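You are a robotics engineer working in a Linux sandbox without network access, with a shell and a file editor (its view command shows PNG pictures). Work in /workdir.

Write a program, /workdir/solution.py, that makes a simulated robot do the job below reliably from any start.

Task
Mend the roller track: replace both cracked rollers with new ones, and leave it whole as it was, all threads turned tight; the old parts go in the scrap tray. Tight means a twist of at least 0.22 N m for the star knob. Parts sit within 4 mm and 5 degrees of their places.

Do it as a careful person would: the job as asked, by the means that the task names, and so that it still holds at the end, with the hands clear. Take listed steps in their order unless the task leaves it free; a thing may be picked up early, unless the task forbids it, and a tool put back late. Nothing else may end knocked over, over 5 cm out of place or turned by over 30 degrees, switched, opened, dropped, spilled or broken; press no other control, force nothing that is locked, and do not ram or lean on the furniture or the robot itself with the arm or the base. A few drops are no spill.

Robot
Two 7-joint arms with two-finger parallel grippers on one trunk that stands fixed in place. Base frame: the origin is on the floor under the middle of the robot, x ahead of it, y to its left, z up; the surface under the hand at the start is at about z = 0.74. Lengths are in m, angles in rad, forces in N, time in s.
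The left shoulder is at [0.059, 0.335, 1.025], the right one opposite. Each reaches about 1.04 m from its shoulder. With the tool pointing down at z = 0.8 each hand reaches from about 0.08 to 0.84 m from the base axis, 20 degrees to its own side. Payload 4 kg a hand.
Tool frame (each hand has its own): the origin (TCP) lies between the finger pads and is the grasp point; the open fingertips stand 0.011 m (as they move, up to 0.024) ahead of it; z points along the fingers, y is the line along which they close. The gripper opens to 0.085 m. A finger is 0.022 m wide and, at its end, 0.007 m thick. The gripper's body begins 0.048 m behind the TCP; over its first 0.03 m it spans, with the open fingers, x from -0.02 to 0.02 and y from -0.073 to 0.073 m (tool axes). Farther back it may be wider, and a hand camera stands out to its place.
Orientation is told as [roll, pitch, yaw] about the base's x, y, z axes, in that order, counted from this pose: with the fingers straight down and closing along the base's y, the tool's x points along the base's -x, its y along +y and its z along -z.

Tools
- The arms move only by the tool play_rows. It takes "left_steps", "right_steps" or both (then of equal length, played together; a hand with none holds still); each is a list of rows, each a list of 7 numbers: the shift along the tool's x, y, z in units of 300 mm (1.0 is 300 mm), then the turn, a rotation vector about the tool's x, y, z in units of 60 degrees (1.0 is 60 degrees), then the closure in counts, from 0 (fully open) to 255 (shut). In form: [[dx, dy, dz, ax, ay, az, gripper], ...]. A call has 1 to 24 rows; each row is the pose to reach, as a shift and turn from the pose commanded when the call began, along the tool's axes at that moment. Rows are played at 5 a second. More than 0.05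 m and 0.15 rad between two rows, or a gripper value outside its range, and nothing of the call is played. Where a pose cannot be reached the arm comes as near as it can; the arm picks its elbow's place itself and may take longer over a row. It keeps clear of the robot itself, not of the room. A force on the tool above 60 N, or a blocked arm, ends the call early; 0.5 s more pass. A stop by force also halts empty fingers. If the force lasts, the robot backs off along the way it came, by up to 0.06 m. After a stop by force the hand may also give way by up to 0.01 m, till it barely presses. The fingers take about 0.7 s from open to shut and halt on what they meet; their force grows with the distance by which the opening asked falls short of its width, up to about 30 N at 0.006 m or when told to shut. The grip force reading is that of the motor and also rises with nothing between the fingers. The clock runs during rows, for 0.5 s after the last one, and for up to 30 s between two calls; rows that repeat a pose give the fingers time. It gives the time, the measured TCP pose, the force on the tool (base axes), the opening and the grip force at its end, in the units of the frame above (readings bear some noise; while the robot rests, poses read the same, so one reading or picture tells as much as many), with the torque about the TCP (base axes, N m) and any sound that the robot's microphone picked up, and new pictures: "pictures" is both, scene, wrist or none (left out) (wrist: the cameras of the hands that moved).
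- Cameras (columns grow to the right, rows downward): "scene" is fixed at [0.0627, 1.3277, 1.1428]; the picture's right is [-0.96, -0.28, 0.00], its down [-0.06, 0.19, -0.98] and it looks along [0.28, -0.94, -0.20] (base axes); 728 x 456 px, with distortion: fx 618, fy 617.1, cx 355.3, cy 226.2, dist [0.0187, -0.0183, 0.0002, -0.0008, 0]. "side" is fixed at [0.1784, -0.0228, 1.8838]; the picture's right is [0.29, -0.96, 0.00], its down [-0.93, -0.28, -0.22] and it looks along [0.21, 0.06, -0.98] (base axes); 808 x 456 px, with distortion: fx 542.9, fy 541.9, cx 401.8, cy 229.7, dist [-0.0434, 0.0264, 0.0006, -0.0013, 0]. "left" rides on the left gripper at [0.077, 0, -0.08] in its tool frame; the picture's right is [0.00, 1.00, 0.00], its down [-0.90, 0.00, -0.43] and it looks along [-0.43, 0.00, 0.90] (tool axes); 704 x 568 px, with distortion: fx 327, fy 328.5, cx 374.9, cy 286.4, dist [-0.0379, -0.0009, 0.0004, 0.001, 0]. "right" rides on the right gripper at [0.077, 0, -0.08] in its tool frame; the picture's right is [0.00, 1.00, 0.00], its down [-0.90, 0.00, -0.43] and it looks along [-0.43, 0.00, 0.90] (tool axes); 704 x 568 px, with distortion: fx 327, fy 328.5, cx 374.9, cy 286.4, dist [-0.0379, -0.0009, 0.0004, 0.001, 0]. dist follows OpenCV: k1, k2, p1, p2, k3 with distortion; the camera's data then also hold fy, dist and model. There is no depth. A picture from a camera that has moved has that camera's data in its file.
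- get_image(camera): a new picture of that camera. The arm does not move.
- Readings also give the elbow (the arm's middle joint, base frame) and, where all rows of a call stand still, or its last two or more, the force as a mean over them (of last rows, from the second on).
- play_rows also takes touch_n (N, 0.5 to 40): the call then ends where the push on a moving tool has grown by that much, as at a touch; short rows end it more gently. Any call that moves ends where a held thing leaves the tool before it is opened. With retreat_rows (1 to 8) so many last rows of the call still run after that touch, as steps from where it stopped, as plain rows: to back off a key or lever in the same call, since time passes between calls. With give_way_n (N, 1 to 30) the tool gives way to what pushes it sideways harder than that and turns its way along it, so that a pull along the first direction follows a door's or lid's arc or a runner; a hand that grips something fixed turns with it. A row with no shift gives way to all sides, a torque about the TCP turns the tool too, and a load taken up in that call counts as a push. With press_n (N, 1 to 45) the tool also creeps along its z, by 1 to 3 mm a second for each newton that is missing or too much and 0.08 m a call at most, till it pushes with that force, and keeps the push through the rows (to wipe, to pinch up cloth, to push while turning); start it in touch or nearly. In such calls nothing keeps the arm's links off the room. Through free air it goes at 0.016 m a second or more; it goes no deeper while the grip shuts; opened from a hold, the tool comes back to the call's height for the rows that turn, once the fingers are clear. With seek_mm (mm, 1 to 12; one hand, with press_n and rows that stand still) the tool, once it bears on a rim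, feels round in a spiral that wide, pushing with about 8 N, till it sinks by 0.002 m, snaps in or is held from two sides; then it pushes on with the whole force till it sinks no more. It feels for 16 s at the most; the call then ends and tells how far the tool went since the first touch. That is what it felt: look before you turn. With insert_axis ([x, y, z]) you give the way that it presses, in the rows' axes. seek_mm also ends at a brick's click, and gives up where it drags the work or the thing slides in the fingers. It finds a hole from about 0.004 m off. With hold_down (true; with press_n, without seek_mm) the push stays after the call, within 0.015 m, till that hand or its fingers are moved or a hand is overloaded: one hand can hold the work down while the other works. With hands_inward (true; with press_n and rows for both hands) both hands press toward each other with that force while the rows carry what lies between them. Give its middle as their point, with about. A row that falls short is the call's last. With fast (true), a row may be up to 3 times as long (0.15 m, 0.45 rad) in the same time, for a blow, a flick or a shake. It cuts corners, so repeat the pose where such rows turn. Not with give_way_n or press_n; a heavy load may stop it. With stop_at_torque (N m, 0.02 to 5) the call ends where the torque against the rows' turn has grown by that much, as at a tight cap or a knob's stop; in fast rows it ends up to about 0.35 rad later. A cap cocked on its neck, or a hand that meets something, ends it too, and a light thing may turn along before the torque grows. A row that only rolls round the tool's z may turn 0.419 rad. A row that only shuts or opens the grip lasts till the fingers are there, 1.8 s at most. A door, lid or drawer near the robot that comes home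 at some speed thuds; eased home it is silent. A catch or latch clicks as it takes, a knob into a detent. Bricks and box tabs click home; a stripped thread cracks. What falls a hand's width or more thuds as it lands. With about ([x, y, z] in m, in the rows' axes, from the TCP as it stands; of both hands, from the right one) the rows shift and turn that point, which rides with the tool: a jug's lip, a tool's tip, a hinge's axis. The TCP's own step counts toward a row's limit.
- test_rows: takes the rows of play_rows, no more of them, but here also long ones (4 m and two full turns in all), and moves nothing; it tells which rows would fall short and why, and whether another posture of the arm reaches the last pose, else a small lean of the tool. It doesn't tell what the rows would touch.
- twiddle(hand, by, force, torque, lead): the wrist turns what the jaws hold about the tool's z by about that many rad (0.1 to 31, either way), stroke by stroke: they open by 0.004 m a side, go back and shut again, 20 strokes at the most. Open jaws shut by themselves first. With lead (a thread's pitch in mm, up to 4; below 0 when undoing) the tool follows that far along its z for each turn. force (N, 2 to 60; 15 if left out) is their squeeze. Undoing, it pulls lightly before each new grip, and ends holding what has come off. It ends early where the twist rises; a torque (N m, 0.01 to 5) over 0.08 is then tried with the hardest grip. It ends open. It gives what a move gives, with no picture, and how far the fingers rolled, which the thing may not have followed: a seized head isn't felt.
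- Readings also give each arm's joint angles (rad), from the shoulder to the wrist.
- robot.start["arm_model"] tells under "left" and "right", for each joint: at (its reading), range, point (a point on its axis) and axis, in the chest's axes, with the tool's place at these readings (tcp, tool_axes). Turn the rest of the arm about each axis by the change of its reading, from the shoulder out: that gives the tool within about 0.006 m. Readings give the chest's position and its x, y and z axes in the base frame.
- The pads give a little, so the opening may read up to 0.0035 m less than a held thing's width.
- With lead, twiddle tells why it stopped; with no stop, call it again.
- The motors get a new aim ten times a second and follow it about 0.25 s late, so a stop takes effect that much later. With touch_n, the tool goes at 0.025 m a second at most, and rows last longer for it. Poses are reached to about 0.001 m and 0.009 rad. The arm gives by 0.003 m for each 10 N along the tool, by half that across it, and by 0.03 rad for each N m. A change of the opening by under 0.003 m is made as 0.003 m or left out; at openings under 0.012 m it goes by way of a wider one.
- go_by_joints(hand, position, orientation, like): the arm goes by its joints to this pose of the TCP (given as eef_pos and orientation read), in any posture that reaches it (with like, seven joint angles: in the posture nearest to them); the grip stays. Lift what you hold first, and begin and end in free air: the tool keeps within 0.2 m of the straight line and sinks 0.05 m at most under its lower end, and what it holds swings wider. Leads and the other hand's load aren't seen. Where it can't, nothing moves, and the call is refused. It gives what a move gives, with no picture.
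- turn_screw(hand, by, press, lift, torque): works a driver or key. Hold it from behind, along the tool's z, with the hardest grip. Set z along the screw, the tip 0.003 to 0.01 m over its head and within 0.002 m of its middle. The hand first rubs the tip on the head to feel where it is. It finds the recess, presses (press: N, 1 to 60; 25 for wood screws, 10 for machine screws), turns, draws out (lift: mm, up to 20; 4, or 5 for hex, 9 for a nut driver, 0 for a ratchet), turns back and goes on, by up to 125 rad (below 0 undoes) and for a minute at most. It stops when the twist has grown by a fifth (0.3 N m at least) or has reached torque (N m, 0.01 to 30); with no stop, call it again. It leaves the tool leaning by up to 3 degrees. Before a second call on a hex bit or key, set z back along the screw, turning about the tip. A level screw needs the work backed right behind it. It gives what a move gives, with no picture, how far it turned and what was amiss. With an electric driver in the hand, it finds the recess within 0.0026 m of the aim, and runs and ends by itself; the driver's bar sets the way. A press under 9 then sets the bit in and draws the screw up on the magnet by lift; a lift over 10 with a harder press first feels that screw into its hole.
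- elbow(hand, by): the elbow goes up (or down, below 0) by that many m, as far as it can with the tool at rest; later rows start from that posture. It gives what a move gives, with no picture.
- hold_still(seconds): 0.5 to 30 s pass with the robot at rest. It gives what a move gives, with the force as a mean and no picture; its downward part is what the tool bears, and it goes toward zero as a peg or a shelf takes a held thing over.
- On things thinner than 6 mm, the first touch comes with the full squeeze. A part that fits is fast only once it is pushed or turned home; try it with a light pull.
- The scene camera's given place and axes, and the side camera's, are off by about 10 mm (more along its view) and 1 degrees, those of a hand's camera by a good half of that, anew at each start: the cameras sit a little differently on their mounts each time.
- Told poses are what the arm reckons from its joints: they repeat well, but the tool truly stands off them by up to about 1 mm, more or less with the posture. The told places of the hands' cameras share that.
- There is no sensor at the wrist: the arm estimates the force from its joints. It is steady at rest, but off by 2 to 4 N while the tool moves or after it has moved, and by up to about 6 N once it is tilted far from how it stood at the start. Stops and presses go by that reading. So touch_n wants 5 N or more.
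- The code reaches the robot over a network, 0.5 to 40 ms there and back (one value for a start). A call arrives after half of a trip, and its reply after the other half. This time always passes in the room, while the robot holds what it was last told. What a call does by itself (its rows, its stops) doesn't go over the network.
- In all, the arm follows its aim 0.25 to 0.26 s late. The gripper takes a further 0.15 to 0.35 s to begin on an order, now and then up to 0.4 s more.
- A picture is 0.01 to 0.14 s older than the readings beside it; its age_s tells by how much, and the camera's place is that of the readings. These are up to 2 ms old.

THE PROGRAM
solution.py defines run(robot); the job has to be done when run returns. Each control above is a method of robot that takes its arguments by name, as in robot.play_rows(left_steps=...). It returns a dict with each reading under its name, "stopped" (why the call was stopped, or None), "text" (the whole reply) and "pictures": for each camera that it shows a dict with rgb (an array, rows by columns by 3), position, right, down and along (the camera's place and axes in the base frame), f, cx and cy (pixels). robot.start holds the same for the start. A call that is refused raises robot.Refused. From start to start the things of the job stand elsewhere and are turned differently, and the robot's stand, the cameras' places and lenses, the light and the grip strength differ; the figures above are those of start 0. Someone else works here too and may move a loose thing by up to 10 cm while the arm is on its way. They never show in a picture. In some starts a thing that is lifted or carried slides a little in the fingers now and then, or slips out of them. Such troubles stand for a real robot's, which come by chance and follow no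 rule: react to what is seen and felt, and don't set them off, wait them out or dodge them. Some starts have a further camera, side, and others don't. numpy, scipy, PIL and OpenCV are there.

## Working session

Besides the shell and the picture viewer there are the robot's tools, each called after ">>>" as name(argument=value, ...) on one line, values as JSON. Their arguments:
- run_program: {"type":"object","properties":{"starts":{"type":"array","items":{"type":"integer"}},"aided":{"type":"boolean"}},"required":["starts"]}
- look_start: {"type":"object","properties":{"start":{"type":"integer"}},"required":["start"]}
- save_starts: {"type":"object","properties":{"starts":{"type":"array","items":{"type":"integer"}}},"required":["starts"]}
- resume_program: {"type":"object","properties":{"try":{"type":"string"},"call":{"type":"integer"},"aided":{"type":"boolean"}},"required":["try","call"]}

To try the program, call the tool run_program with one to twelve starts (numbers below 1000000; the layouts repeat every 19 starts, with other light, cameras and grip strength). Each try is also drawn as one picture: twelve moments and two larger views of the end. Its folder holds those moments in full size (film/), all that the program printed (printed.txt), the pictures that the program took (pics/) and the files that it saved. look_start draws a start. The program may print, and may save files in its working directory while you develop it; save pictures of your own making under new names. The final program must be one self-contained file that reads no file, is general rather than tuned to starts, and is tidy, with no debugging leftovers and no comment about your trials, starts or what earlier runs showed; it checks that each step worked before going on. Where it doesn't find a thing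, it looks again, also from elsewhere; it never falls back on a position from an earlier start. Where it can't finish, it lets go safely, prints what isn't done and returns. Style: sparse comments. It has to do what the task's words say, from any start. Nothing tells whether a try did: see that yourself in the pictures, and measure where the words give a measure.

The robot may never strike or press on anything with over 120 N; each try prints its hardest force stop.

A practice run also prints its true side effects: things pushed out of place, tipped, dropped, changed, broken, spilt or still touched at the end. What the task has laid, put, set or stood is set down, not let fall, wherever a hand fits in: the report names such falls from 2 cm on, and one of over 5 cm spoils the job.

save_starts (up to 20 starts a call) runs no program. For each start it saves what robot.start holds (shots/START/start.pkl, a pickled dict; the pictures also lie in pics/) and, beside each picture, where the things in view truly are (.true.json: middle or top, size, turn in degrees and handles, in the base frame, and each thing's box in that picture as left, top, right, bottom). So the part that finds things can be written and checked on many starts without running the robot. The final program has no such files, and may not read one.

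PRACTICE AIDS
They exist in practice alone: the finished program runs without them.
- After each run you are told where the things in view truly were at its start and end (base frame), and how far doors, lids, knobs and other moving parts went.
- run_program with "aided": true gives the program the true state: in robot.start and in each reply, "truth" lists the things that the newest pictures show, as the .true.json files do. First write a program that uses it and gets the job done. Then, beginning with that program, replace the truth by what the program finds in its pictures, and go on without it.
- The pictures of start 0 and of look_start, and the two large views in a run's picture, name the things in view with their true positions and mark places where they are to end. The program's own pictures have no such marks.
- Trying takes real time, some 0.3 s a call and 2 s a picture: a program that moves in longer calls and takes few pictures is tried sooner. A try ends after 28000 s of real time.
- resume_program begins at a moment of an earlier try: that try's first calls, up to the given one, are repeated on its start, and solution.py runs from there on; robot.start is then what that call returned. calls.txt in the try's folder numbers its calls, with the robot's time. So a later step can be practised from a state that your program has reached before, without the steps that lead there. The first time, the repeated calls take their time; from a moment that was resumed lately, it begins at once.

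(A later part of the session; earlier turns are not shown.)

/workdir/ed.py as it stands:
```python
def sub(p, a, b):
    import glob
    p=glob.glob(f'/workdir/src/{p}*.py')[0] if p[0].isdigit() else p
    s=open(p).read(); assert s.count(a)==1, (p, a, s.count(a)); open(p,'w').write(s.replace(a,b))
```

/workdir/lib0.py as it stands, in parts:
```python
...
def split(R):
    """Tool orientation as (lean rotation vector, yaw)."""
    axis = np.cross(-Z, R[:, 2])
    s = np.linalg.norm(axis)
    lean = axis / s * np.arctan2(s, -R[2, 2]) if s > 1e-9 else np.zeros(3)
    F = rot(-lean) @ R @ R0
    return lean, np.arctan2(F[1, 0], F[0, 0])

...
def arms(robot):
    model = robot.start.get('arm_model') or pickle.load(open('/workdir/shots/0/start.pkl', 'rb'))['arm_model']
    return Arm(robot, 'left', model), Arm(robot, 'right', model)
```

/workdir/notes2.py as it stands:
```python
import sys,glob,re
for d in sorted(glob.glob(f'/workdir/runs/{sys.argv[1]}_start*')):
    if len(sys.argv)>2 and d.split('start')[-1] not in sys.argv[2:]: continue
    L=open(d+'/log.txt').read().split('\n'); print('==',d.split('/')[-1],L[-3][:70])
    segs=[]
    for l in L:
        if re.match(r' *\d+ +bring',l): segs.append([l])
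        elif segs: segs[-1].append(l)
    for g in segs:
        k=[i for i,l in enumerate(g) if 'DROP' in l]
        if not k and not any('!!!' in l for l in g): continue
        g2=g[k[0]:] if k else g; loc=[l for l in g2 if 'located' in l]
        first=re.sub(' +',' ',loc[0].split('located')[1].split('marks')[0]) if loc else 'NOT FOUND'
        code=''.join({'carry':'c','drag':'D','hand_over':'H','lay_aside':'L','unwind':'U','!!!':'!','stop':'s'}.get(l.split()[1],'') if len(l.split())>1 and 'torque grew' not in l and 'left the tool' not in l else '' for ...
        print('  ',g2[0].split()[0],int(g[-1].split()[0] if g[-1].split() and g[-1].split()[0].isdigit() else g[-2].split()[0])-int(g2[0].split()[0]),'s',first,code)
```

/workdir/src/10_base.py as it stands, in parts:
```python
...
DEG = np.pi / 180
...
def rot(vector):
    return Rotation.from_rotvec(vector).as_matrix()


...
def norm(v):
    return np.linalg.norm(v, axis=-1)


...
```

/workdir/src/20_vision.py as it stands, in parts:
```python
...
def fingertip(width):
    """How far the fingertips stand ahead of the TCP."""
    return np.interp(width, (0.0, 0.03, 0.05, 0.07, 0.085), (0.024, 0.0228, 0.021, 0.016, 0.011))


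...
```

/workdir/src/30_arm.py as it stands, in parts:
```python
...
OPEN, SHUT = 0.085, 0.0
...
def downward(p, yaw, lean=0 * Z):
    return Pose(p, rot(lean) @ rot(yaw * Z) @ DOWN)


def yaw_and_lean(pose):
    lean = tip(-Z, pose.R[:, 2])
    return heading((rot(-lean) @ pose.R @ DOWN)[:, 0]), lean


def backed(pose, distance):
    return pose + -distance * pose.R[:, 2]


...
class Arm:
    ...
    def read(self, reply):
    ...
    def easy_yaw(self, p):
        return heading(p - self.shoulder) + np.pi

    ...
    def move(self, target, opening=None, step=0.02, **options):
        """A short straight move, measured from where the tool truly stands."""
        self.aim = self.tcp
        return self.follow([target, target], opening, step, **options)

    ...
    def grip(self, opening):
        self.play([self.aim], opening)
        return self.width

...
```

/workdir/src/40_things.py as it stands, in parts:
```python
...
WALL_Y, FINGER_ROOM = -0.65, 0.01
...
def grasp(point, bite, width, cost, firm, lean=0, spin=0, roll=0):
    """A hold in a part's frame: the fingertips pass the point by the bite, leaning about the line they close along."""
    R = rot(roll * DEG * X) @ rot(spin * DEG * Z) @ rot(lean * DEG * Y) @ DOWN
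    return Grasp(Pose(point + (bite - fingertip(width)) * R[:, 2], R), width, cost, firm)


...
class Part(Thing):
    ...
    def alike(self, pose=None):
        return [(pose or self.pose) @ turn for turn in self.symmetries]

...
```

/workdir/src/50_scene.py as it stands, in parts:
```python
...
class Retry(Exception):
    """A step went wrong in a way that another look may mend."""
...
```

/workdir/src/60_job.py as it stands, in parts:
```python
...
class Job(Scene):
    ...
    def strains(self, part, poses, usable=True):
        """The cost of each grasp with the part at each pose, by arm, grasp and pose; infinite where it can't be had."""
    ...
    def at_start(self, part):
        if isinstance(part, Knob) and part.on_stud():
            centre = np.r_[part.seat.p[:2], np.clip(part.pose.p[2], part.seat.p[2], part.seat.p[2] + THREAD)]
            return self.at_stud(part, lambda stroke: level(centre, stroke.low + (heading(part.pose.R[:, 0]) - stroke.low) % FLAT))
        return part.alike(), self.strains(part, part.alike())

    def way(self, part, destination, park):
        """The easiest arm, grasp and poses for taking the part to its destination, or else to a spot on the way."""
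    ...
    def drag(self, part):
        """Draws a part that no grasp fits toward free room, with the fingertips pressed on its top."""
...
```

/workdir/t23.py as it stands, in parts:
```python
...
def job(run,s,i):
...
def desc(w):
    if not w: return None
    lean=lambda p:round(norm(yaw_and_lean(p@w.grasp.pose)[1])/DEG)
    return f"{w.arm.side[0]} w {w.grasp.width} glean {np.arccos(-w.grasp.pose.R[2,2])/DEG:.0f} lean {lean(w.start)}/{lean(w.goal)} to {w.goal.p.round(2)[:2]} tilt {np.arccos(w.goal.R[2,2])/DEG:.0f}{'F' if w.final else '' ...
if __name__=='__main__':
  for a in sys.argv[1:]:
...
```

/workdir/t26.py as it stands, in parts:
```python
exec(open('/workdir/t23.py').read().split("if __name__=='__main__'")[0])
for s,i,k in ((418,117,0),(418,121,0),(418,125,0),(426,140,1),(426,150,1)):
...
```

>>> run_program(starts=[430,431,432,433,434,435,436,437,438,439,440,441], aided=true)

```text
start 430: the program ran to its end; ended at 1832 s after 1072 calls; force stops 0; side effects: none; picture: runs/030_start430/film.png
truly, at the start (base frame, m): roller middle [0.495, 0.21, 0.782], turned -90.0 degrees; roller middle [0.477, 0.503, 0.755], turned -81.0 degrees; roller middle [0.495, 0.106, 0.782], turned -90.0 degrees; roller middle [0.495, 0.054, 0.782], turned -90.0 degrees; roller middle [0.544, 0.3, 0.766], turned -78.0 degrees; roller middle [0.495, -0.05, 0.782], turned -90.0 degrees; guide rail middle [0.395, 0.08, 0.805], turned -90.0 degrees; guide rail middle [0.595, 0.08, 0.805], turned -90.0 degrees; star knob middle [0.395, 0.08, 0.832], turned -90.0 degrees; star knob middle [0.595, 0.08, 0.832], turned -90.0 degrees; cracked roller middle [0.495, 0.158, 0.782], turned -90.0 degrees; cracked roller middle [0.495, 0.002, 0.782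], turned -90.0 degrees; track scrap top [0.495, -0.23, 0.744], turned -90.0 degrees; scrap tray middle [0.495, -0.23, 0.757], turned -90.0 degrees; roller cradle middle [0.537, 0.332, 0.756], turned -78.0 degrees
truly, at the end (base frame, m): roller middle [0.495, 0.211, 0.782], turned -90.0 degrees; roller middle [0.496, 0.159, 0.782], turned -90.0 degrees; roller middle [0.495, 0.106, 0.782], turned -90.0 degrees; roller middle [0.495, 0.054, 0.782], turned -90.0 degrees; roller middle [0.496, 0.002, 0.782], turned -90.0 degrees; roller middle [0.495, -0.05, 0.782], turned -90.0 degrees; guide rail middle [0.395, 0.08, 0.805], turned -90.0 degrees; guide rail middle [0.595, 0.08, 0.805], turned -90.0 degrees; star knob middle [0.395, 0.08, 0.832], turned 93.0 degrees; star knob middle [0.595, 0.08, 0.832], turned -166.0 degrees; cracked roller middle [0.495, -0.206, 0.759], turned -90.0 degrees; cracked roller middle [0.495, -0.254, 0.759], turned -90.0 degrees; track scrap top [0.495, -0.23, 0.744], turned -90.0 degrees; scrap tray middle [0.495, -0.23, 0.757], turned -90.0 degrees; roller cradle middle [0.529, 0.34, 0.756], turned -75.0 degrees

start 431: the program ran to its end; ended at 3524 s after 1585 calls; force stops 2, the hardest at 68 N; side effects: track scrap was pushed out of place; track scrap is still touched; track scrap was dropped, not set down; picture: runs/030_start431/film.png
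truly, at the start (base frame, m): roller middle [0.495, 0.16, 0.782], turned -90.0 degrees; roller middle [0.389, 0.406, 0.755], turned 58.0 degrees; roller middle [0.495, 0.056, 0.782], turned -90.0 degrees; roller middle [0.495, 0.004, 0.782], turned -90.0 degrees; roller middle [0.422, 0.258, 0.766], turned -93.0 degrees; roller middle [0.495, -0.1, 0.782], turned -90.0 degrees; guide rail middle [0.395, 0.03, 0.805], turned -90.0 degrees; guide rail middle [0.595, 0.03, 0.805], turned -90.0 degrees; star knob middle [0.395, 0.03, 0.832], turned -90.0 degrees; star knob middle [0.595, 0.03, 0.832], turned -90.0 degrees; cracked roller middle [0.495, 0.108, 0.782], turned -90.0 degrees; cracked roller middle [0.495, -0.048, 0.782], turned -90.0 degrees; track scrap top [0.495, -0.28, 0.744], turned -90.0 degrees; roller cradle middle [0.424, 0.29, 0.756], turned -93.0 degrees; scrap tray middle [0.495, -0.28, 0.757], turned -90.0 degrees; leaflet middle [0.801, -0.048, 0.873], turned -88.0 degrees
truly, at the end (base frame, m): roller middle [0.495, 0.16, 0.782], turned -90.0 degrees; roller middle [0.496, 0.108, 0.782], turned 90.0 degrees; roller middle [0.495, 0.056, 0.782], turned -90.0 degrees; roller middle [0.495, 0.004, 0.782], turned -90.0 degrees; roller middle [0.495, -0.048, 0.782], turned -90.0 degrees; roller middle [0.495, -0.099, 0.782], turned -90.0 degrees; guide rail middle [0.395, 0.03, 0.805], turned -90.0 degrees; guide rail middle [0.596, 0.03, 0.805], turned -90.0 degrees; star knob middle [0.359, -0.355, 0.76], turned -3.0 degrees; star knob middle [0.7, -0.369, 0.754], turned -120.0 degrees; cracked roller middle [0.252, -0.306, 0.759], turned -90.0 degrees; cracked roller middle [0.263, -0.275, 0.759], turned -124.0 degrees; track scrap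 top [0.294, -0.271, 0.744], turned 56.0 degrees; roller cradle middle [0.424, 0.29, 0.756], turned -93.0 degrees; scrap tray middle [0.294, -0.271, 0.757], turned 56.0 degrees
Stopped: the star knob was not found. Not done: turn the knobs tight.

start 432: the program ran to its end; ended at 1325 s after 873 calls; force stops 0; side effects: none; picture: runs/030_start432/film.png
truly, at the start (base frame, m): roller middle [0.395, 0.21, 0.782], turned -90.0 degrees; roller middle [0.262, 0.302, 0.755], turned -78.0 degrees; roller middle [0.395, 0.106, 0.782], turned -90.0 degrees; roller middle [0.395, 0.054, 0.782], turned -90.0 degrees; roller middle [0.32, 0.365, 0.766], turned -87.0 degrees; roller middle [0.395, -0.05, 0.782], turned -90.0 degrees; guide rail middle [0.295, 0.08, 0.805], turned -90.0 degrees; guide rail middle [0.495, 0.08, 0.805], turned -90.0 degrees; star knob middle [0.295, 0.08, 0.832], turned -90.0 degrees; star knob middle [0.495, 0.08, 0.832], turned -90.0 degrees; cracked roller middle [0.395, 0.158, 0.782], turned -90.0 degrees; cracked roller middle [0.395, 0.002, 0.782], turned -90.0 degrees; track scrap top [0.395, -0.23, 0.744], turned -90.0 degrees; scrap tray middle [0.395, -0.23, 0.757], turned -90.0 degrees; roller cradle middle [0.318, 0.397, 0.756], turned -87.0 degrees; leaflet middle [0.685, 0.154, 0.873], turned -85.0 degrees
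truly, at the end (base frame, m): roller middle [0.395, 0.21, 0.782], turned -90.0 degrees; roller middle [0.394, 0.158, 0.782], turned -90.0 degrees; roller middle [0.395, 0.106, 0.782], turned -90.0 degrees; roller middle [0.395, 0.054, 0.782], turned -90.0 degrees; roller middle [0.395, 0.002, 0.782], turned -90.0 degrees; roller middle [0.395, -0.05, 0.782], turned -90.0 degrees; guide rail middle [0.295, 0.081, 0.805], turned -90.0 degrees; guide rail middle [0.495, 0.079, 0.805], turned -90.0 degrees; star knob middle [0.295, 0.08, 0.832], turned 96.0 degrees; star knob middle [0.495, 0.08, 0.832], turned 86.0 degrees; cracked roller middle [0.407, -0.253, 0.759], turned -90.0 degrees; cracked roller middle [0.394, -0.205, 0.759], turned -90.0 degrees; track scrap top [0.395, -0.23, 0.744], turned -90.0 degrees; scrap tray middle [0.395, -0.23, 0.757], turned -90.0 degrees; roller cradle middle [0.319, 0.398, 0.756], turned -87.0 degrees

start 433: the program ran to its end; ended at 1503 s after 959 calls; force stops 0; side effects: none; picture: runs/030_start433/film.png
truly, at the start (base frame, m): roller middle [0.495, 0.06, 0.782], turned -90.0 degrees; roller middle [0.392, 0.306, 0.755], turned 85.0 degrees; roller middle [0.495, -0.044, 0.782], turned -90.0 degrees; roller middle [0.495, -0.096, 0.782], turned -90.0 degrees; roller middle [0.416, 0.172, 0.766], turned -108.0 degrees; roller middle [0.495, -0.2, 0.782], turned -90.0 degrees; guide rail middle [0.395, -0.07, 0.805], turned -90.0 degrees; guide rail middle [0.595, -0.07, 0.805], turned -90.0 degrees; star knob middle [0.395, -0.07, 0.832], turned -90.0 degrees; star knob middle [0.595, -0.07, 0.832], turned -90.0 degrees; cracked roller middle [0.495, 0.008, 0.782], turned -90.0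 degrees; cracked roller middle [0.495, -0.148, 0.782], turned -90.0 degrees; track scrap top [0.495, -0.38, 0.744], turned -90.0 degrees; roller cradle middle [0.427, 0.203, 0.756], turned -108.0 degrees; scrap tray middle [0.495, -0.38, 0.757], turned -90.0 degrees
truly, at the end (base frame, m): roller middle [0.495, 0.06, 0.782], turned -90.0 degrees; roller middle [0.495, 0.008, 0.782], turned 90.0 degrees; roller middle [0.495, -0.044, 0.782], turned -90.0 degrees; roller middle [0.495, -0.096, 0.782], turned -90.0 degrees; roller middle [0.495, -0.148, 0.782], turned -90.0 degrees; roller middle [0.495, -0.2, 0.782], turned -90.0 degrees; guide rail middle [0.396, -0.07, 0.805], turned -90.0 degrees; guide rail middle [0.595, -0.069, 0.805], turned -90.0 degrees; star knob middle [0.395, -0.07, 0.832], turned 73.0 degrees; star knob middle [0.595, -0.07, 0.832], turned 126.0 degrees; cracked roller middle [0.495, -0.354, 0.759], turned 90.0 degrees; cracked roller middle [0.496, -0.428, 0.759], turned -90.0 degrees; track scrap top [0.495, -0.379, 0.744], turned -90.0 degrees; scrap tray middle [0.495, -0.379, 0.757], turned -90.0 degrees; roller cradle middle [0.427, 0.203, 0.756], turned -108.0 degrees

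start 434: the program ran to its end; ended at 2248 s after 1316 calls; force stops 0; side effects: none; picture: runs/030_start434/film.png
truly, at the start (base frame, m): roller middle [0.645, 0.16, 0.782], turned -90.0 degrees; roller middle [0.643, 0.333, 0.76], turned 8.0 degrees; roller middle [0.645, 0.056, 0.782], turned -90.0 degrees; roller middle [0.645, 0.004, 0.782], turned -90.0 degrees; roller middle [0.785, 0.238, 0.755], turned 179.0 degrees; roller middle [0.645, -0.1, 0.782], turned -90.0 degrees; guide rail middle [0.545, 0.03, 0.805], turned -90.0 degrees; guide rail middle [0.745, 0.03, 0.805], turned -90.0 degrees; star knob middle [0.545, 0.03, 0.832], turned -90.0 degrees; star knob middle [0.745, 0.03, 0.832], turned -90.0 degrees; cracked roller middle [0.645, 0.108, 0.782], turned -90.0 degrees; cracked roller middle [0.645, -0.048, 0.782], turned -90.0 degrees; track scrap top [0.645, -0.28, 0.744], turned -90.0 degrees; scrap tray middle [0.645, -0.28, 0.757], turned -90.0 degrees; roller cradle middle [0.615, 0.33, 0.756], turned -88.0 degrees
truly, at the end (base frame, m): roller middle [0.645, 0.16, 0.782], turned -90.0 degrees; roller middle [0.645, -0.048, 0.782], turned 90.0 degrees; roller middle [0.645, 0.056, 0.782], turned -90.0 degrees; roller middle [0.644, 0.005, 0.782], turned -90.0 degrees; roller middle [0.645, 0.108, 0.782], turned -90.0 degrees; roller middle [0.645, -0.1, 0.782], turned -90.0 degrees; guide rail middle [0.545, 0.03, 0.805], turned -90.0 degrees; guide rail middle [0.745, 0.03, 0.805], turned -90.0 degrees; star knob middle [0.545, 0.03, 0.832], turned 1.0 degrees; star knob middle [0.745, 0.03, 0.832], turned 92.0 degrees; cracked roller middle [0.645, -0.255, 0.759], turned -90.0 degrees; cracked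 roller middle [0.646, -0.308, 0.759], turned -90.0 degrees; track scrap top [0.645, -0.28, 0.744], turned -90.0 degrees; roller cradle middle [0.615, 0.33, 0.756], turned -88.0 degrees; scrap tray middle [0.645, -0.28, 0.757], turned -90.0 degrees

start 435: the program ran to its end; ended at 1973 s after 1084 calls; force stops 0; side effects: none; picture: runs/030_start435/film.png
truly, at the start (base frame, m): roller middle [0.395, 0.11, 0.782], turned -90.0 degrees; roller middle [0.488, 0.375, 0.76], turned -51.0 degrees; roller middle [0.395, 0.006, 0.782], turned -90.0 degrees; roller middle [0.395, -0.046, 0.782], turned -90.0 degrees; roller middle [0.499, 0.235, 0.758], turned -99.0 degrees; roller middle [0.395, -0.15, 0.782], turned -90.0 degrees; guide rail middle [0.295, -0.02, 0.805], turned -90.0 degrees; guide rail middle [0.495, -0.02, 0.805], turned -90.0 degrees; star knob middle [0.295, -0.02, 0.832], turned -90.0 degrees; star knob middle [0.495, -0.02, 0.832], turned -90.0 degrees; cracked roller middle [0.395, 0.058, 0.782], turned -90.0 degrees; cracked roller middle [0.395, -0.098, 0.782], turned -90.0 degrees; track scrap top [0.395, -0.33, 0.744], turned -90.0 degrees; roller cradle middle [0.466, 0.312, 0.756], turned -77.0 degrees; scrap tray middle [0.395, -0.33, 0.757], turned -90.0 degrees; leaflet middle [0.694, -0.042, 0.873], turned -88.0 degrees
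truly, at the end (base frame, m): roller middle [0.395, 0.11, 0.782], turned -90.0 degrees; roller middle [0.396, -0.098, 0.782], turned -90.0 degrees; roller middle [0.395, 0.006, 0.782], turned -90.0 degrees; roller middle [0.395, -0.046, 0.782], turned -90.0 degrees; roller middle [0.396, 0.058, 0.782], turned -90.0 degrees; roller middle [0.395, -0.15, 0.782], turned -90.0 degrees; guide rail middle [0.295, -0.02, 0.805], turned -90.0 degrees; guide rail middle [0.495, -0.02, 0.805], turned -90.0 degrees; star knob middle [0.295, -0.02, 0.832], turned 97.0 degrees; star knob middle [0.738, -0.455, 0.754], turned 179.0 degrees; cracked roller middle [0.407, -0.304, 0.759], turned -90.0 degrees; cracked roller middle [0.407, -0.354, 0.759], turned -90.0 degrees; track scrap top [0.395, -0.33, 0.744], turned -90.0 degrees; roller cradle middle [0.466, 0.312, 0.756], turned -77.0 degrees; scrap tray middle [0.395, -0.33, 0.757], turned -90.0 degrees
Stopped: the star knob could not be placed. Not done: turn the knobs tight.

start 436: the program ran to its end; ended at 1178 s after 770 calls; force stops 0; side effects: none; picture: runs/030_start436/film.png
truly, at the start (base frame, m): roller middle [0.395, 0.16, 0.782], turned -90.0 degrees; roller middle [0.46, 0.32, 0.766], turned -88.0 degrees; roller middle [0.395, 0.056, 0.782], turned -90.0 degrees; roller middle [0.395, 0.004, 0.782], turned -90.0 degrees; roller middle [0.432, 0.427, 0.755], turned 81.0 degrees; roller middle [0.395, -0.1, 0.782], turned -90.0 degrees; guide rail middle [0.295, 0.03, 0.805], turned -90.0 degrees; guide rail middle [0.495, 0.03, 0.805], turned -90.0 degrees; star knob middle [0.295, 0.03, 0.832], turned -90.0 degrees; star knob middle [0.495, 0.03, 0.832], turned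 -90.0 degrees; cracked roller middle [0.395, 0.108, 0.782], turned -90.0 degrees; cracked roller middle [0.395, -0.048, 0.782], turned -90.0 degrees; track scrap top [0.395, -0.28, 0.744], turned -90.0 degrees; roller cradle middle [0.461, 0.288, 0.756], turned -88.0 degrees; scrap tray middle [0.395, -0.28, 0.757], turned -90.0 degrees; leaflet middle [0.719, 0.107, 0.873], turned -79.0 degrees
truly, at the end (base frame, m): roller middle [0.395, 0.16, 0.782], turned -90.0 degrees; roller middle [0.46, 0.32, 0.766], turned -88.0 degrees; roller middle [0.395, 0.057, 0.782], turned -90.0 degrees; roller middle [0.395, 0.003, 0.782], turned -90.0 degrees; roller middle [0.432, 0.427, 0.755], turned 81.0 degrees; roller middle [0.395, -0.1, 0.782], turned -90.0 degrees; guide rail middle [0.602, 0.491, 0.753], turned -15.0 degrees; guide rail middle [0.501, -0.44, 0.753], turned -175.0 degrees; star knob middle [0.328, 0.528, 0.756], turned -179.0 degrees; star knob middle [0.6, -0.37, 0.754], turned 180.0 degrees; cracked roller middle [0.409, -0.187, 0.755], turned 83.0 degrees; cracked roller middle [0.394, -0.256, 0.759], turned -90.0 degrees; track scrap top [0.395, -0.281, 0.744], turned -91.0 degrees; scrap tray middle [0.395, -0.281, 0.757], turned -91.0 degrees; roller cradle middle [0.461, 0.288, 0.756], turned -88.0 degrees
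Stopped: the cracked roller could not be placed. Not done: put the cracked rollers in the scrap tray; fit the new rollers; check the other rollers; put the rails back; turn the knobs tight.

start 437: the program ran to its end; ended at 1847 s after 1148 calls; force stops 0; side effects: none; picture: runs/030_start437/film.png
truly, at the start (base frame, m): roller middle [0.445, 0.11, 0.782], turned -90.0 degrees; roller middle [0.462, 0.444, 0.758], turned 135.0 degrees; roller middle [0.445, 0.006, 0.782], turned -90.0 degrees; roller middle [0.445, -0.046, 0.782], turned -90.0 degrees; roller middle [0.426, 0.294, 0.766], turned -115.0 degrees; roller middle [0.445, -0.15, 0.782], turned -90.0 degrees; guide rail middle [0.345, -0.02, 0.805], turned -90.0 degrees; guide rail middle [0.545, -0.02, 0.805], turned -90.0 degrees; star knob middle [0.345, -0.02, 0.832], turned -90.0 degrees; star knob middle [0.545, -0.02, 0.832], turned -90.0 degrees; cracked roller middle [0.445, 0.058, 0.782], turned -90.0 degrees; cracked roller middle [0.445, -0.098, 0.782], turned -90.0 degrees; track scrap top [0.445, -0.33, 0.744], turned -90.0 degrees; roller cradle middle [0.44, 0.323, 0.756], turned -115.0 degrees; scrap tray middle [0.445, -0.33, 0.757], turned -90.0 degrees
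truly, at the end (base frame, m): roller middle [0.445, 0.11, 0.782], turned -90.0 degrees; roller middle [0.445, 0.058, 0.782], turned 90.0 degrees; roller middle [0.445, 0.006, 0.782], turned -90.0 degrees; roller middle [0.445, -0.046, 0.782], turned -90.0 degrees; roller middle [0.445, -0.098, 0.782], turned -90.0 degrees; roller middle [0.445, -0.15, 0.782], turned -90.0 degrees; guide rail middle [0.345, -0.02, 0.805], turned -90.0 degrees; guide rail middle [0.545, -0.02, 0.805], turned -90.0 degrees; star knob middle [0.345, -0.02, 0.832], turned -154.0 degrees; star knob middle [0.545, -0.02, 0.832], turned -101.0 degrees; cracked roller middle [0.444, -0.292, 0.759], turned 91.0 degrees; cracked roller middle [0.445, -0.357, 0.759], turned 90.0 degrees; track scrap top [0.444, -0.336, 0.744], turned -88.0 degrees; roller cradle middle [0.44, 0.323, 0.756], turned -115.0 degrees; scrap tray middle [0.444, -0.336, 0.757], turned -88.0 degrees

start 438: the program ran to its end; ended at 860 s after 628 calls; force stops 0; side effects: none; picture: runs/030_start438/film.png
truly, at the start (base frame, m): roller middle [0.395, 0.11, 0.782], turned -90.0 degrees; roller middle [0.39, 0.407, 0.755], turned 56.0 degrees; roller middle [0.395, 0.006, 0.782], turned -90.0 degrees; roller middle [0.395, -0.046, 0.782], turned -90.0 degrees; roller middle [0.376, 0.246, 0.766], turned -91.0 degrees; roller middle [0.395, -0.15, 0.782], turned -90.0 degrees; guide rail middle [0.295, -0.02, 0.805], turned -90.0 degrees; guide rail middle [0.495, -0.02, 0.805], turned -90.0 degrees; star knob middle [0.295, -0.02, 0.832], turned -90.0 degrees; star knob middle [0.495, -0.02, 0.832], turned -90.0 degrees; cracked roller middle [0.395, 0.058, 0.782], turned -90.0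 degrees; cracked roller middle [0.395, -0.098, 0.782], turned -90.0 degrees; track scrap top [0.395, -0.33, 0.744], turned -90.0 degrees; roller cradle middle [0.377, 0.278, 0.756], turned -91.0 degrees; scrap tray middle [0.395, -0.33, 0.757], turned -90.0 degrees; leaflet middle [0.721, -0.104, 0.873], turned -80.0 degrees
truly, at the end (base frame, m): roller middle [0.395, 0.11, 0.782], turned -90.0 degrees; roller middle [0.39, 0.407, 0.755], turned 56.0 degrees; roller middle [0.395, 0.006, 0.782], turned -90.0 degrees; roller middle [0.395, -0.046, 0.782], turned -90.0 degrees; roller middle [0.376, 0.246, 0.766], turned -91.0 degrees; roller middle [0.395, -0.15, 0.782], turned -90.0 degrees; guide rail middle [0.6, 0.44, 0.753], turned -15.0 degrees; guide rail middle [0.502, -0.52, 0.753], turned -180.0 degrees; star knob middle [0.72, -0.44, 0.754], turned -120.0 degrees; star knob middle [0.6, -0.42, 0.754], turned 60.0 degrees; cracked roller middle [0.395, 0.058, 0.782], turned -90.0 degrees; cracked roller middle [0.401, -0.242, 0.755], turned 91.0 degrees; track scrap top [0.395, -0.331, 0.744], turned -90.0 degrees; scrap tray middle [0.395, -0.331, 0.757], turned -90.0 degrees; roller cradle middle [0.377, 0.278, 0.756], turned -91.0 degrees
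Stopped: the cracked roller could not be placed. Not done: put the cracked rollers in the scrap tray; fit the new rollers; check the other rollers; put the rails back; turn the knobs tight.

start 439: the program ran to its end; ended at 2034 s after 715 calls; force stops 0; side effects: none; picture: runs/030_start439/film.png
truly, at the start (base frame, m): roller middle [0.395, 0.16, 0.782], turned -90.0 degrees; roller middle [0.438, 0.429, 0.758], turned -40.0 degrees; roller middle [0.395, 0.056, 0.782], turned -90.0 degrees; roller middle [0.395, 0.004, 0.782], turned -90.0 degrees; roller middle [0.436, 0.237, 0.755], turned 83.0 degrees; roller middle [0.395, -0.1, 0.782], turned -90.0 degrees; guide rail middle [0.295, 0.03, 0.805], turned -90.0 degrees; guide rail middle [0.495, 0.03, 0.805], turned -90.0 degrees; star knob middle [0.295, 0.03, 0.832], turned -90.0 degrees; star knob middle [0.495, 0.03, 0.832], turned -90.0 degrees; cracked roller middle [0.395, 0.108, 0.782], turned -90.0 degrees; cracked roller middle [0.395, -0.048, 0.782], turned -90.0 degrees; track scrap top [0.395, -0.28, 0.744], turned -90.0 degrees; leaflet middle [0.679, -0.032, 0.873], turned -99.0 degrees; scrap tray middle [0.395, -0.28, 0.757], turned -90.0 degrees; roller cradle middle [0.456, 0.318, 0.756], turned -93.0 degrees
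truly, at the end (base frame, m): roller middle [0.395, 0.16, 0.782], turned -90.0 degrees; roller middle [0.438, 0.429, 0.758], turned -40.0 degrees; roller middle [0.395, 0.056, 0.782], turned -90.0 degrees; roller middle [0.395, 0.004, 0.782], turned -90.0 degrees; roller middle [0.436, 0.237, 0.755], turned 83.0 degrees; roller middle [0.395, -0.1, 0.782], turned -90.0 degrees; guide rail middle [0.295, 0.03, 0.805], turned -90.0 degrees; guide rail middle [0.495, 0.03, 0.805], turned -90.0 degrees; star knob middle [0.607, -0.251, 0.758], turned -78.0 degrees; star knob middle [0.6, -0.37, 0.754], turned -120.0 degrees; cracked roller middle [0.395, 0.108, 0.782], turned -90.0 degrees; cracked roller middle [0.395, -0.048, 0.782], turned -90.0 degrees; track scrap top [0.394, -0.28, 0.744], turned -90.0 degrees; scrap tray middle [0.394, -0.28, 0.757], turned -90.0 degrees; roller cradle middle [0.456, 0.318, 0.756], turned -93.0 degrees
Stopped: the star knob was not found. Not done: take the knobs off; take the rails off; put the cracked rollers in the scrap tray; fit the new rollers; check the other rollers; put the rails back; turn the knobs tight.

start 440: the program ran to its end; ended at 1086 s after 743 calls; force stops 0; side effects: none; picture: runs/030_start440/film.png
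truly, at the start (base frame, m): roller middle [0.545, 0.16, 0.782], turned -90.0 degrees; roller middle [0.613, 0.415, 0.755], turned 90.0 degrees; roller middle [0.545, 0.056, 0.782], turned -90.0 degrees; roller middle [0.545, 0.004, 0.782], turned -90.0 degrees; roller middle [0.691, 0.176, 0.755], turned -177.0 degrees; roller middle [0.545, -0.1, 0.782], turned -90.0 degrees; guide rail middle [0.445, 0.03, 0.805], turned -90.0 degrees; guide rail middle [0.645, 0.03, 0.805], turned -90.0 degrees; star knob middle [0.445, 0.03, 0.832], turned -90.0 degrees; star knob middle [0.645, 0.03, 0.832], turned -90.0 degrees; cracked roller middle [0.545, 0.108, 0.782], turned -90.0 degrees; cracked roller middle [0.545, -0.048, 0.782], turned -90.0 degrees; track scrap top [0.545, -0.28, 0.744], turned -90.0 degrees; scrap tray middle [0.545, -0.28, 0.757], turned -90.0 degrees; roller cradle middle [0.545, 0.33, 0.756], turned -90.0 degrees; leaflet middle [0.858, -0.005, 0.873], turned -84.0 degrees
truly, at the end (base frame, m): roller middle [0.545, 0.16, 0.782], turned -90.0 degrees; roller middle [0.613, 0.415, 0.755], turned 90.0 degrees; roller middle [0.545, 0.056, 0.782], turned -90.0 degrees; roller middle [0.545, 0.004, 0.782], turned -90.0 degrees; roller middle [0.691, 0.176, 0.755], turned -177.0 degrees; roller middle [0.545, -0.1, 0.782], turned -90.0 degrees; guide rail middle [0.629, 0.531, 0.753], turned 0.0 degrees; guide rail middle [0.631, -0.449, 0.753], turned 180.0 degrees; star knob middle [0.391, -0.001, 0.754], turned -15.0 degrees; star knob middle [0.429, 0.449, 0.754], turned 30.0 degrees; cracked roller middle [0.555, -0.189, 0.755], turned -93.0 degrees; cracked roller middle [0.545, -0.303, 0.759], turned -90.0 degrees; track scrap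 top [0.545, -0.281, 0.744], turned -90.0 degrees; scrap tray middle [0.545, -0.281, 0.757], turned -90.0 degrees; roller cradle middle [0.545, 0.33, 0.756], turned -90.0 degrees
Stopped: the cracked roller could not be placed. Not done: put the cracked rollers in the scrap tray; fit the new rollers; check the other rollers; put the rails back; turn the knobs tight.

start 441: the program ran to its end; ended at 1714 s after 1081 calls; force stops 0; side effects: none; picture: runs/030_start441/film.png
truly, at the start (base frame, m): roller middle [0.545, 0.16, 0.782], turned -90.0 degrees; roller middle [0.58, 0.265, 0.755], turned -86.0 degrees; roller middle [0.545, 0.056, 0.782], turned -90.0 degrees; roller middle [0.545, 0.004, 0.782], turned -90.0 degrees; roller middle [0.651, 0.49, 0.757], turned -67.0 degrees; roller middle [0.545, -0.1, 0.782], turned -90.0 degrees; guide rail middle [0.445, 0.03, 0.805], turned -90.0 degrees; guide rail middle [0.645, 0.03, 0.805], turned -90.0 degrees; star knob middle [0.445, 0.03, 0.832], turned -90.0 degrees; star knob middle [0.645, 0.03, 0.832], turned -90.0 degrees; cracked roller middle [0.545, 0.108, 0.782], turned -90.0 degrees; cracked roller middle [0.545, -0.048, 0.782], turned -90.0 degrees; track scrap top [0.545, -0.28, 0.744], turned -90.0 degrees; scrap tray middle [0.545, -0.28, 0.757], turned -90.0 degrees
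truly, at the end (base frame, m): roller middle [0.545, 0.16, 0.782], turned -90.0 degrees; roller middle [0.546, 0.108, 0.782], turned -90.0 degrees; roller middle [0.545, 0.056, 0.782], turned -90.0 degrees; roller middle [0.545, 0.004, 0.782], turned -90.0 degrees; roller middle [0.545, -0.048, 0.782], turned -90.0 degrees; roller middle [0.545, -0.1, 0.782], turned -90.0 degrees; guide rail middle [0.445, 0.03, 0.805], turned -90.0 degrees; guide rail middle [0.645, 0.03, 0.805], turned -90.0 degrees; star knob middle [0.445, 0.03, 0.832], turned 86.0 degrees; star knob middle [0.645, 0.03, 0.832], turned -45.0 degrees; cracked roller middle [0.546, -0.255, 0.759], turned -90.0 degrees; cracked roller middle [0.545, -0.303, 0.759], turned -90.0 degrees; track scrap top [0.545, -0.28, 0.744], turned -90.0 degrees; scrap tray middle [0.545, -0.28, 0.757], turned -90.0 degrees; roller cradle middle [0.619, 0.371, 0.756], turned -112.0 degrees
```

```bash
cd /workdir; python3 notes2.py 030 | cut -c1-130
```

```text
== 030_start430  1828    located <star knob [100   0  92] yaw -105.5 tilt 2.1> marks [
   265 91 s  <star knob [170 110 15] yaw -113.3 tilt 178.4>  !
   623 119 s  <rail [-71 228 44] yaw 130.8 tilt 89.7>  !HL
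   1028 99 s  <rail [ 87 -303 48] yaw 44.3 tilt 0.4>  !c
== 030_start431 Stopped: the star knob was not found. Not done: turn the knobs tight.
   536 114 s  <rail [ 52 -299 35] yaw 23.9 tilt 87.3>  !HL
   678 67 s  <cracked roller [ 1 -305 19] yaw 0.1 tilt 0.1>  !c
   931 97 s  <rail [ 31 465 39] yaw 170.7 tilt 0.2>  !c
   1110 2414 s  <star knob [-105 -311 22] yaw -153.0 tilt 92.9>  !DDDDDDcccssU!!
== 030_start432  1321    located <star knob [100   0  92] yaw -34.4 tilt 1.4> marks [0
   587 70 s  <cracked roller [ 1 -78 42] yaw 0.2 tilt 0.0>  !c
== 030_start433  1499    located <star knob [100   0  91] yaw -54.0 tilt 1.6> marks [0
   618 89 s  <cracked roller [ 1 -315 19] yaw -0.1 tilt 0.1>  !c
   736 69 s  <new roller [ -6 -52 62] yaw -2.0 tilt 3.1>  !c
   1215 288 s  <star knob [ 154 -207 15] yaw -76.7 tilt 1.6>  !cc
== 030_start434  2242    located <star knob [100   0  92] yaw -148.2 tilt 2.6> marks [
   460 274 s  <star knob [ 69 -53 53] yaw -171.5 tilt 120.1>  !Dc
   863 106 s  <star knob [-100 0 99] yaw -80.0 tilt 1.9>  !c
   1347 164 s  <rail [ -30 -217 57] yaw 57.0 tilt 8.5>  !cs
   1782 466 s  <star knob [-74 559 21] yaw -114.5 tilt 93.2>  !ccc
== 030_start435 Stopped: the star knob could not be placed. Not done: turn the knobs t
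   113 195 s  <star knob [100 1 92] yaw 29.9 tilt 1.2>  c!
   448 226 s  <star knob [ -21 -105 53] yaw -60.7 tilt 1.1>  !c
   1010 156 s  <rail [-31 41 68] yaw 78.5 tilt 90.1>  !HLc
   1396 576 s  <star knob [ 246 -442 16] yaw -62.7 tilt 177.5>  DDDDDDDDDDDD!
== 030_start436 Stopped: the cracked roller could not be placed. Not done: put the cra
   282 103 s  <star knob [ 137 -140 15] yaw -98.1 tilt 1.5>  !c
   514 190 s  <star knob [-20 1 55] yaw -19.1 tilt 127.2>  !c
   740 27 s  <rail [ 106 -470 13] yaw 5.2 tilt 0.3>  !
   853 78 s  <cracked roller [ 8 -191 16] yaw -5.9 tilt 0.1>  !c
   956 222 s  <cracked roller [ 15 -217 15] yaw -6.7 tilt 0.2>  !c!c!c!c!c!c!c!c!c!c!c!!
== 030_start437  1843    located <star knob [100   0  92] yaw -40.9 tilt 0.9> marks [0
   560 135 s  <cracked roller [ 22 -205 15] yaw -13.5 tilt 0.4>  !c
   722 157 s  <cracked roller [ -3 -192 18] yaw -8.9 tilt 1.2>  !c
   908 66 s  <new roller [ -2 -79 42] yaw 0.0 tilt 0.3>  !c
   1125 177 s  <rail [ 110 -312 46] yaw 48.8 tilt 90.6>  !HLc
   1584 263 s  <star knob [ 205 -400 15] yaw 119.2 tilt 0.7>  c!cc
== 030_start438 Stopped: the cracked roller could not be placed. Not done: put the cra
   559 301 s  <cracked roller [ 6 -222 15] yaw 0.8 tilt 0.6>  !c!c!c!c!c!c!c!c!c!c!c!!
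== 030_start439 Stopped: the star knob was not found. Not done: take the knobs off; ta
   419 1615 s NOT FOUND !!
== 030_start440 Stopped: the cracked roller could not be placed. Not done: put the cra
   436 64 s  <star knob [-154 -32 16] yaw -74.3 tilt 177.4>  !
   649 68 s  <cracked roller [ 1 -109 67] yaw -1.5 tilt 1.2>  !c
   742 344 s  <cracked roller [ 0 -173 18] yaw -0.1 tilt 1.3>  !Dc!c!c!c!c!c!c!c!c!c!!
== 030_start441  1710    located <star knob [100   0  91] yaw -104.7 tilt 0.9> marks [
   478 66 s  <rail [ 98 -317 48] yaw 42.3 tilt 0.3>  !c
   678 87 s  <cracked roller [ 0 77 42] yaw -0.1 tilt 0.0>  !c
   904 154 s  <rail [-112 305 13] yaw -125.7 tilt 0.1>  !c!HDc
   1351 363 s  <star knob [-18 305 21] yaw -66.9 tilt 91.1>  !Dccc
```

```bash
cd /workdir && export OMP_NUM_THREADS=1; show(){ n=$(grep -n "DROP" runs/030_start$1/log.txt | tail -1 | cut -d: -f1); echo "== $1"; sed -n "$((n+$4)),$((n+$2))p" runs/030_start$1/log.txt | sed -E 's/ +/ /g' | cut -c1-$3; }; show 438 10 150 4; show 436 10 150 5; show 440 14 150 4; grep -A22 "DROP star" runs/030_start431/log.txt >/dev/null; n=$(grep -n " carry <star" runs/030_start431/log.txt | tail -3 | head -1 | cut -d: -f1); sed -n "$((n-1)),$((n+16))p" runs/030_start431/log.txt | sed -E 's/ +/ /g' | cut -c1-170
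```

```text
== 438
 591 candidates -> [(0.82, [6, -222, 14], 1)]
 591 located <cracked roller [ 6 -222 15] yaw 0.8 tilt 0.6> marks [0.83, 0.83] err [ 0.3 0.2 -0.3] true yaw 91.0 tilt 118 picture 57
 591 carry <cracked roller [ 6 -222 15] yaw 0.8 tilt 0.6> right w 0.0292 off [-30. 0. -10.] lean 1/0 to [-0. -0.33 0.02] final True
 604 !!! take Retry the grasp missed picture 58
 610 candidates -> [(0.52, [6, -222, 15], 0)]
 618 located <cracked roller [ 6 -222 15] yaw -179.2 tilt 0.6> marks [0.86, 0.8] err [ 0.3 0.1 -0.3] true yaw 91.0 tilt 118 picture 62
 618 carry <cracked roller [ 6 -222 15] yaw -179.2 tilt 0.6> right w 0.0292 off [-30. 0. -10.] lean 1/0 to [-0. -0.33 0.02] final True
== 436
 980 carry <cracked roller [ 15 -217 15] yaw -6.7 tilt 0.2> right w 0.0292 off [-30. 0. -10.] lean 0/0 to [ 0. -0.33 0.02] final True
 993 !!! take Retry the grasp missed picture 94
 998 located <cracked roller [ 14 -217 15] yaw 173.3 tilt 0.2> marks [0.93, 0.7] err [0.4 0. 0.1] true yaw 83.0 tilt 124 picture 96
 998 carry <cracked roller [ 14 -217 15] yaw 173.3 tilt 0.2> right w 0.0292 off [-30. 0. -10.] lean 0/0 to [ 0. -0.33 0.02] final True
 1008 !!! take Retry the grasp missed picture 97
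 1014 candidates -> [(0.71, [14, -217, 16], 0)]
== 440
 766 located <cracked roller [ 0 -173 18] yaw -0.1 tilt 1.3> marks [0.85, 0.94] err [ 0. -0.2 0.6] true yaw 88.0 tilt 133 picture 71
 766 drag <cracked roller [ 0 -173 18] yaw -0.1 tilt 1.3>
 791 candidates -> [(0.77, [10, -219, 15], 0)]
 799 candidates -> [(0.67, [10, -220, 15], 0)]
 808 candidates -> [(0.58, [10, -220, 14], 1), (0.31, [-29, -220, 33], 12)]
 808 located <cracked roller [ 10 -220 15] yaw -2.4 tilt 0.5> marks [0.94, 0.57] err [ 0. -0.9 0.1] true yaw -93.0 tilt 66 picture 77
 808 carry <cracked roller [ 10 -220 15] yaw -2.4 tilt 0.5> right w 0.0292 off [ 0. 0. -10.] lean 0/0 to [ 0. -0.29 0.02] final True
 820 !!! take Retry the grasp missed picture 78
 825 candidates -> [(0.6, [10, -220, 15], 1)]
 833 candidates -> [(0.61, [10, -220, 14], 0)]
 841 candidates -> [(0.56, [10, -220, 14], 1)]
 1764 located <star knob [-118 -304 20] yaw -159.2 tilt 59.8> marks [0.66, 0.66] err [-0.4 -1. -0.2] true yaw -118.0 tilt 61 picture 177
 1764 carry <star knob [-118 -304 20] yaw -159.2 tilt 59.8> right w 0.04 off [3. 1. 2.] lean 30/30 to [-0.08 -0.48 0.01] final False
 1799 held 0.0456 err [-0.2 -0.7 -0.2] true yaw -118.0 tilt 61
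 1810 contact 4.3 hold [ 3.8 0. 22.4] off [-0.5 0.4 4.4]
 1818 candidates -> [(0.57, [-69, -478, 20], 54)]
 1839 candidates -> [(0.44, [-68, -479, 21], 58)]
 1859 candidates -> [(0.33, [-67, -479, 19], 66)]
 1859 located <star knob [ -69 -478 20] yaw -127.4 tilt 54.0> marks [0.56, 0.59] err [-0.8 -0. -0.3] true yaw -85.0 tilt 61 picture 185
 1859 carry <star knob [ -69 -478 20] yaw -127.4 tilt 54.0> right w 0.0352 off [4. 0. 3.] lean 26/45 to [-0.08 -0.48 0.01] final False
 1888 held 0.0374 err [-0.4 -0.3 -0. ] true yaw -85.0 tilt 61
 1898 contact 5.3 hold [ 5.3 0. 21.6] off [ 0.5 -0.3 5.3]
 1907 candidates -> [(0.52, [-88, -486, 18], 1)]
 1926 candidates -> [(0.53, [-87, -485, 18], 3)]
 1947 candidates -> [(0.51, [-88, -485, 17], 1)]
 1965 candidates -> [(0.84, [-87, -486, 18], 2), (0.51, [-88, -485, 34], 175)]
 1987 candidates -> [(0.53, [-88, -486, 18], 1)]
 2006 candidates -> [(0.53, [-87, -486, 18], 0)]
 2026 candidates -> [(0.54, [-88, -486, 18], 1)]
```

```bash
cd /workdir && export OMP_NUM_THREADS=1; cat > e.py <<'E'
from ed import sub
sub('60', "def strains(self, part, poses, usable=True):", "def strains(self, part, poses, usable=True, least=-0.001):")
sub('60', "            points = hand_points(hold.width + FINGER_ROOM) @ R[g, ks].transpose(0, 2, 1) + p[g, ks, None]\n",
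 "            swept = np.vstack([hand_points(hold.width + FINGER_ROOM), finger_points(hold.width + 0.003)])\n            points = swept @ R[g, ks].transpose(0, 2, 1) + p[g, ks, None]\n")
sub('60', "np.where(room > -0.001, 3 * ramp", "np.where(room > least, 3 * ramp")
sub('60', "return part.alike(), self.strains(part, part.alike())", "return part.alike(), self.strains(part, part.alike(), least=min(0.003 * part.misses - 0.001, 0.008))")
sub('60', '''        if norm(arm.tcp.p - tcp.p) > 0.004 or abs(arm.grip(SHUT) - grasp.width) > 0.0065:
            arm.grip(opening)
            arm.move(backed(tcp, 0.05))
            raise Retry('the grasp missed')
        arm.load, arm.hold = part, grasp.pose.inv
''', '''        if norm(arm.tcp.p - tcp.p) > 0.004 or not -0.0065 < arm.grip(SHUT) - grasp.width < 0.004:
            part.misses += 1
            arm.grip(opening)
            arm.move(backed(tcp, 0.05))
            raise Retry('the grasp missed')
        arm.load, arm.hold, part.misses = part, grasp.pose.inv, 0
''')
sub('40', "self.seat, self.name, self.views, self.laid = pose, name, [], True", "self.seat, self.name, self.views, self.laid, self.misses = pose, name, [], True, 0")
sub('30', '''def hand_points(opening):
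    """Points on the fingers, the gripper's body, the wrist and the camera, in the tool frame."""
    end, inner = fingertip(opening), opening / 2
    points = []
    for back, half, thick in ((0, 0.011, 0.007), (0.012, 0.011, 0.011), (0.025, 0.011, 0.016), (0.036, 0.014, 0.026), (0.047, 0.016, 0.034)):
        points += [(x, side * y, end - back) for x in (-half, 0, half) for y in (inner, inner + thick) for side in (-1, 1)]
    for z, half, wide in ((-0.046, 0.022, min(inner + 0.046, 0.076)), (-0.07, 0.03, 0.076)):
''', '''def finger_points(opening):
    end, inner = fingertip(opening), opening / 2
    return [(x, side * y, end - back) for back, half, thick in FINGER
            for x in (-half, 0, half) for y in (inner, inner + thick) for side in (-1, 1)]


def hand_points(opening):
    """Points on the fingers, the gripper's body, the wrist and the camera, in the tool frame."""
    points = finger_points(opening)
    for z, half, wide in ((-0.046, 0.022, min(opening / 2 + 0.046, 0.076)), (-0.07, 0.03, 0.076)):
''')
sub('30', "USUAL = np", "# Cuts through a finger: distance from its tip, half its width, its thickness.\nFINGER = (0, 0.011, 0.007), (0.012, 0.011, 0.011), (0.025, 0.011, 0.016), (0.036, 0.014, 0.026), (0.047, 0.016, 0.034)\nUSUAL = np")
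sub('60', "shift, yaw = 0.035 * rot(way * DEG * Z) @ X, arm.easy_yaw(top)", "shift, yaw = 0.028 * rot(way * DEG * Z) @ X, arm.easy_yaw(top)")
sub('60', "tcp = backed(downward(top, yaw", "tcp = backed(downward(top - shift / 4, yaw")
sub('60', "        arm.move(arm.tcp + 0.04 * Z)\n\n    def recover", "        arm.move(arm.tcp + 0.04 * Z, step=0.005)\n        part.misses = 0\n\n    def recover")
sub('60', "for _ in range(25):", "for _ in range(40):")
E
python3 e.py; cat > t28.py <<'E'
exec(open('/workdir/t23.py').read().split("if __name__=='__main__'")[0])
def dr(J,part):
    J.travel=lambda arm,t,o: (print('   drag',arm.side,t.p.round(3),round(yaw_and_lean(t)[0]/DEG), sys._getframe(1).f_locals['shift']*1000),1/0)
    try: J.drag(part)
    except Exception as e: print('  ',repr(e))
for s,i in ((438,57),(436,96),(440,77)):
    L,J=job('030',s,i); part=[t for t in J.things if isinstance(t,Roller) and -.235<t.pose.p[1]<-.16 and not t.lost]
    if not part: L,J=job('030',s,i+1); part=[t for t in J.things if isinstance(t,Roller) and -.235<t.pose.p[1]<-.16]
    part=part[0]; w=J.way(part,J.in_tray,False); print(s,(part.pose.p*1000).round(),desc(w))
    if not w: dr(J,part)
L=Log('030',435); i=len(L)-24; L,J=job('030',435,i); part=J.knobs[1]; starts,c=J.at_start(part)
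print((part.pose.p*1000).round(),part.pose.R[:,2],np.isfinite(c).any(2).sum(1),desc(J.way(part,J.at_seat,False)))
print(sorted({(J.arms[a].side[0],part.grasps[g].width,round(np.arccos(-part.grasps[g].pose.R[2,2])/DEG)) for a,g in zip(*np.nonzero(np.isfinite(c).any(2)))}))
E
python3 t28.py
```

```text
438 [   6. -222.   15.] None
   drag right [ 0.   -0.23  0.09] 164 [19.8 19.8  0. ]
   ZeroDivisionError('division by zero')
436 [  14. -217.   15.] r w 0.0292 glean 0 lean 15/0 to [ 0.   -0.33] tilt 0F
440 [  10. -220.   15.] None
   drag right [ 0.01 -0.23  0.09] 136 [19.8 19.8  0. ]
   ZeroDivisionError('division by zero')
[ 337. -445.   15.] [-0.02 -0.03 -1.  ] [ 0 16] None
[('r', 0.019, 150), ('r', 0.019, 180)]
```

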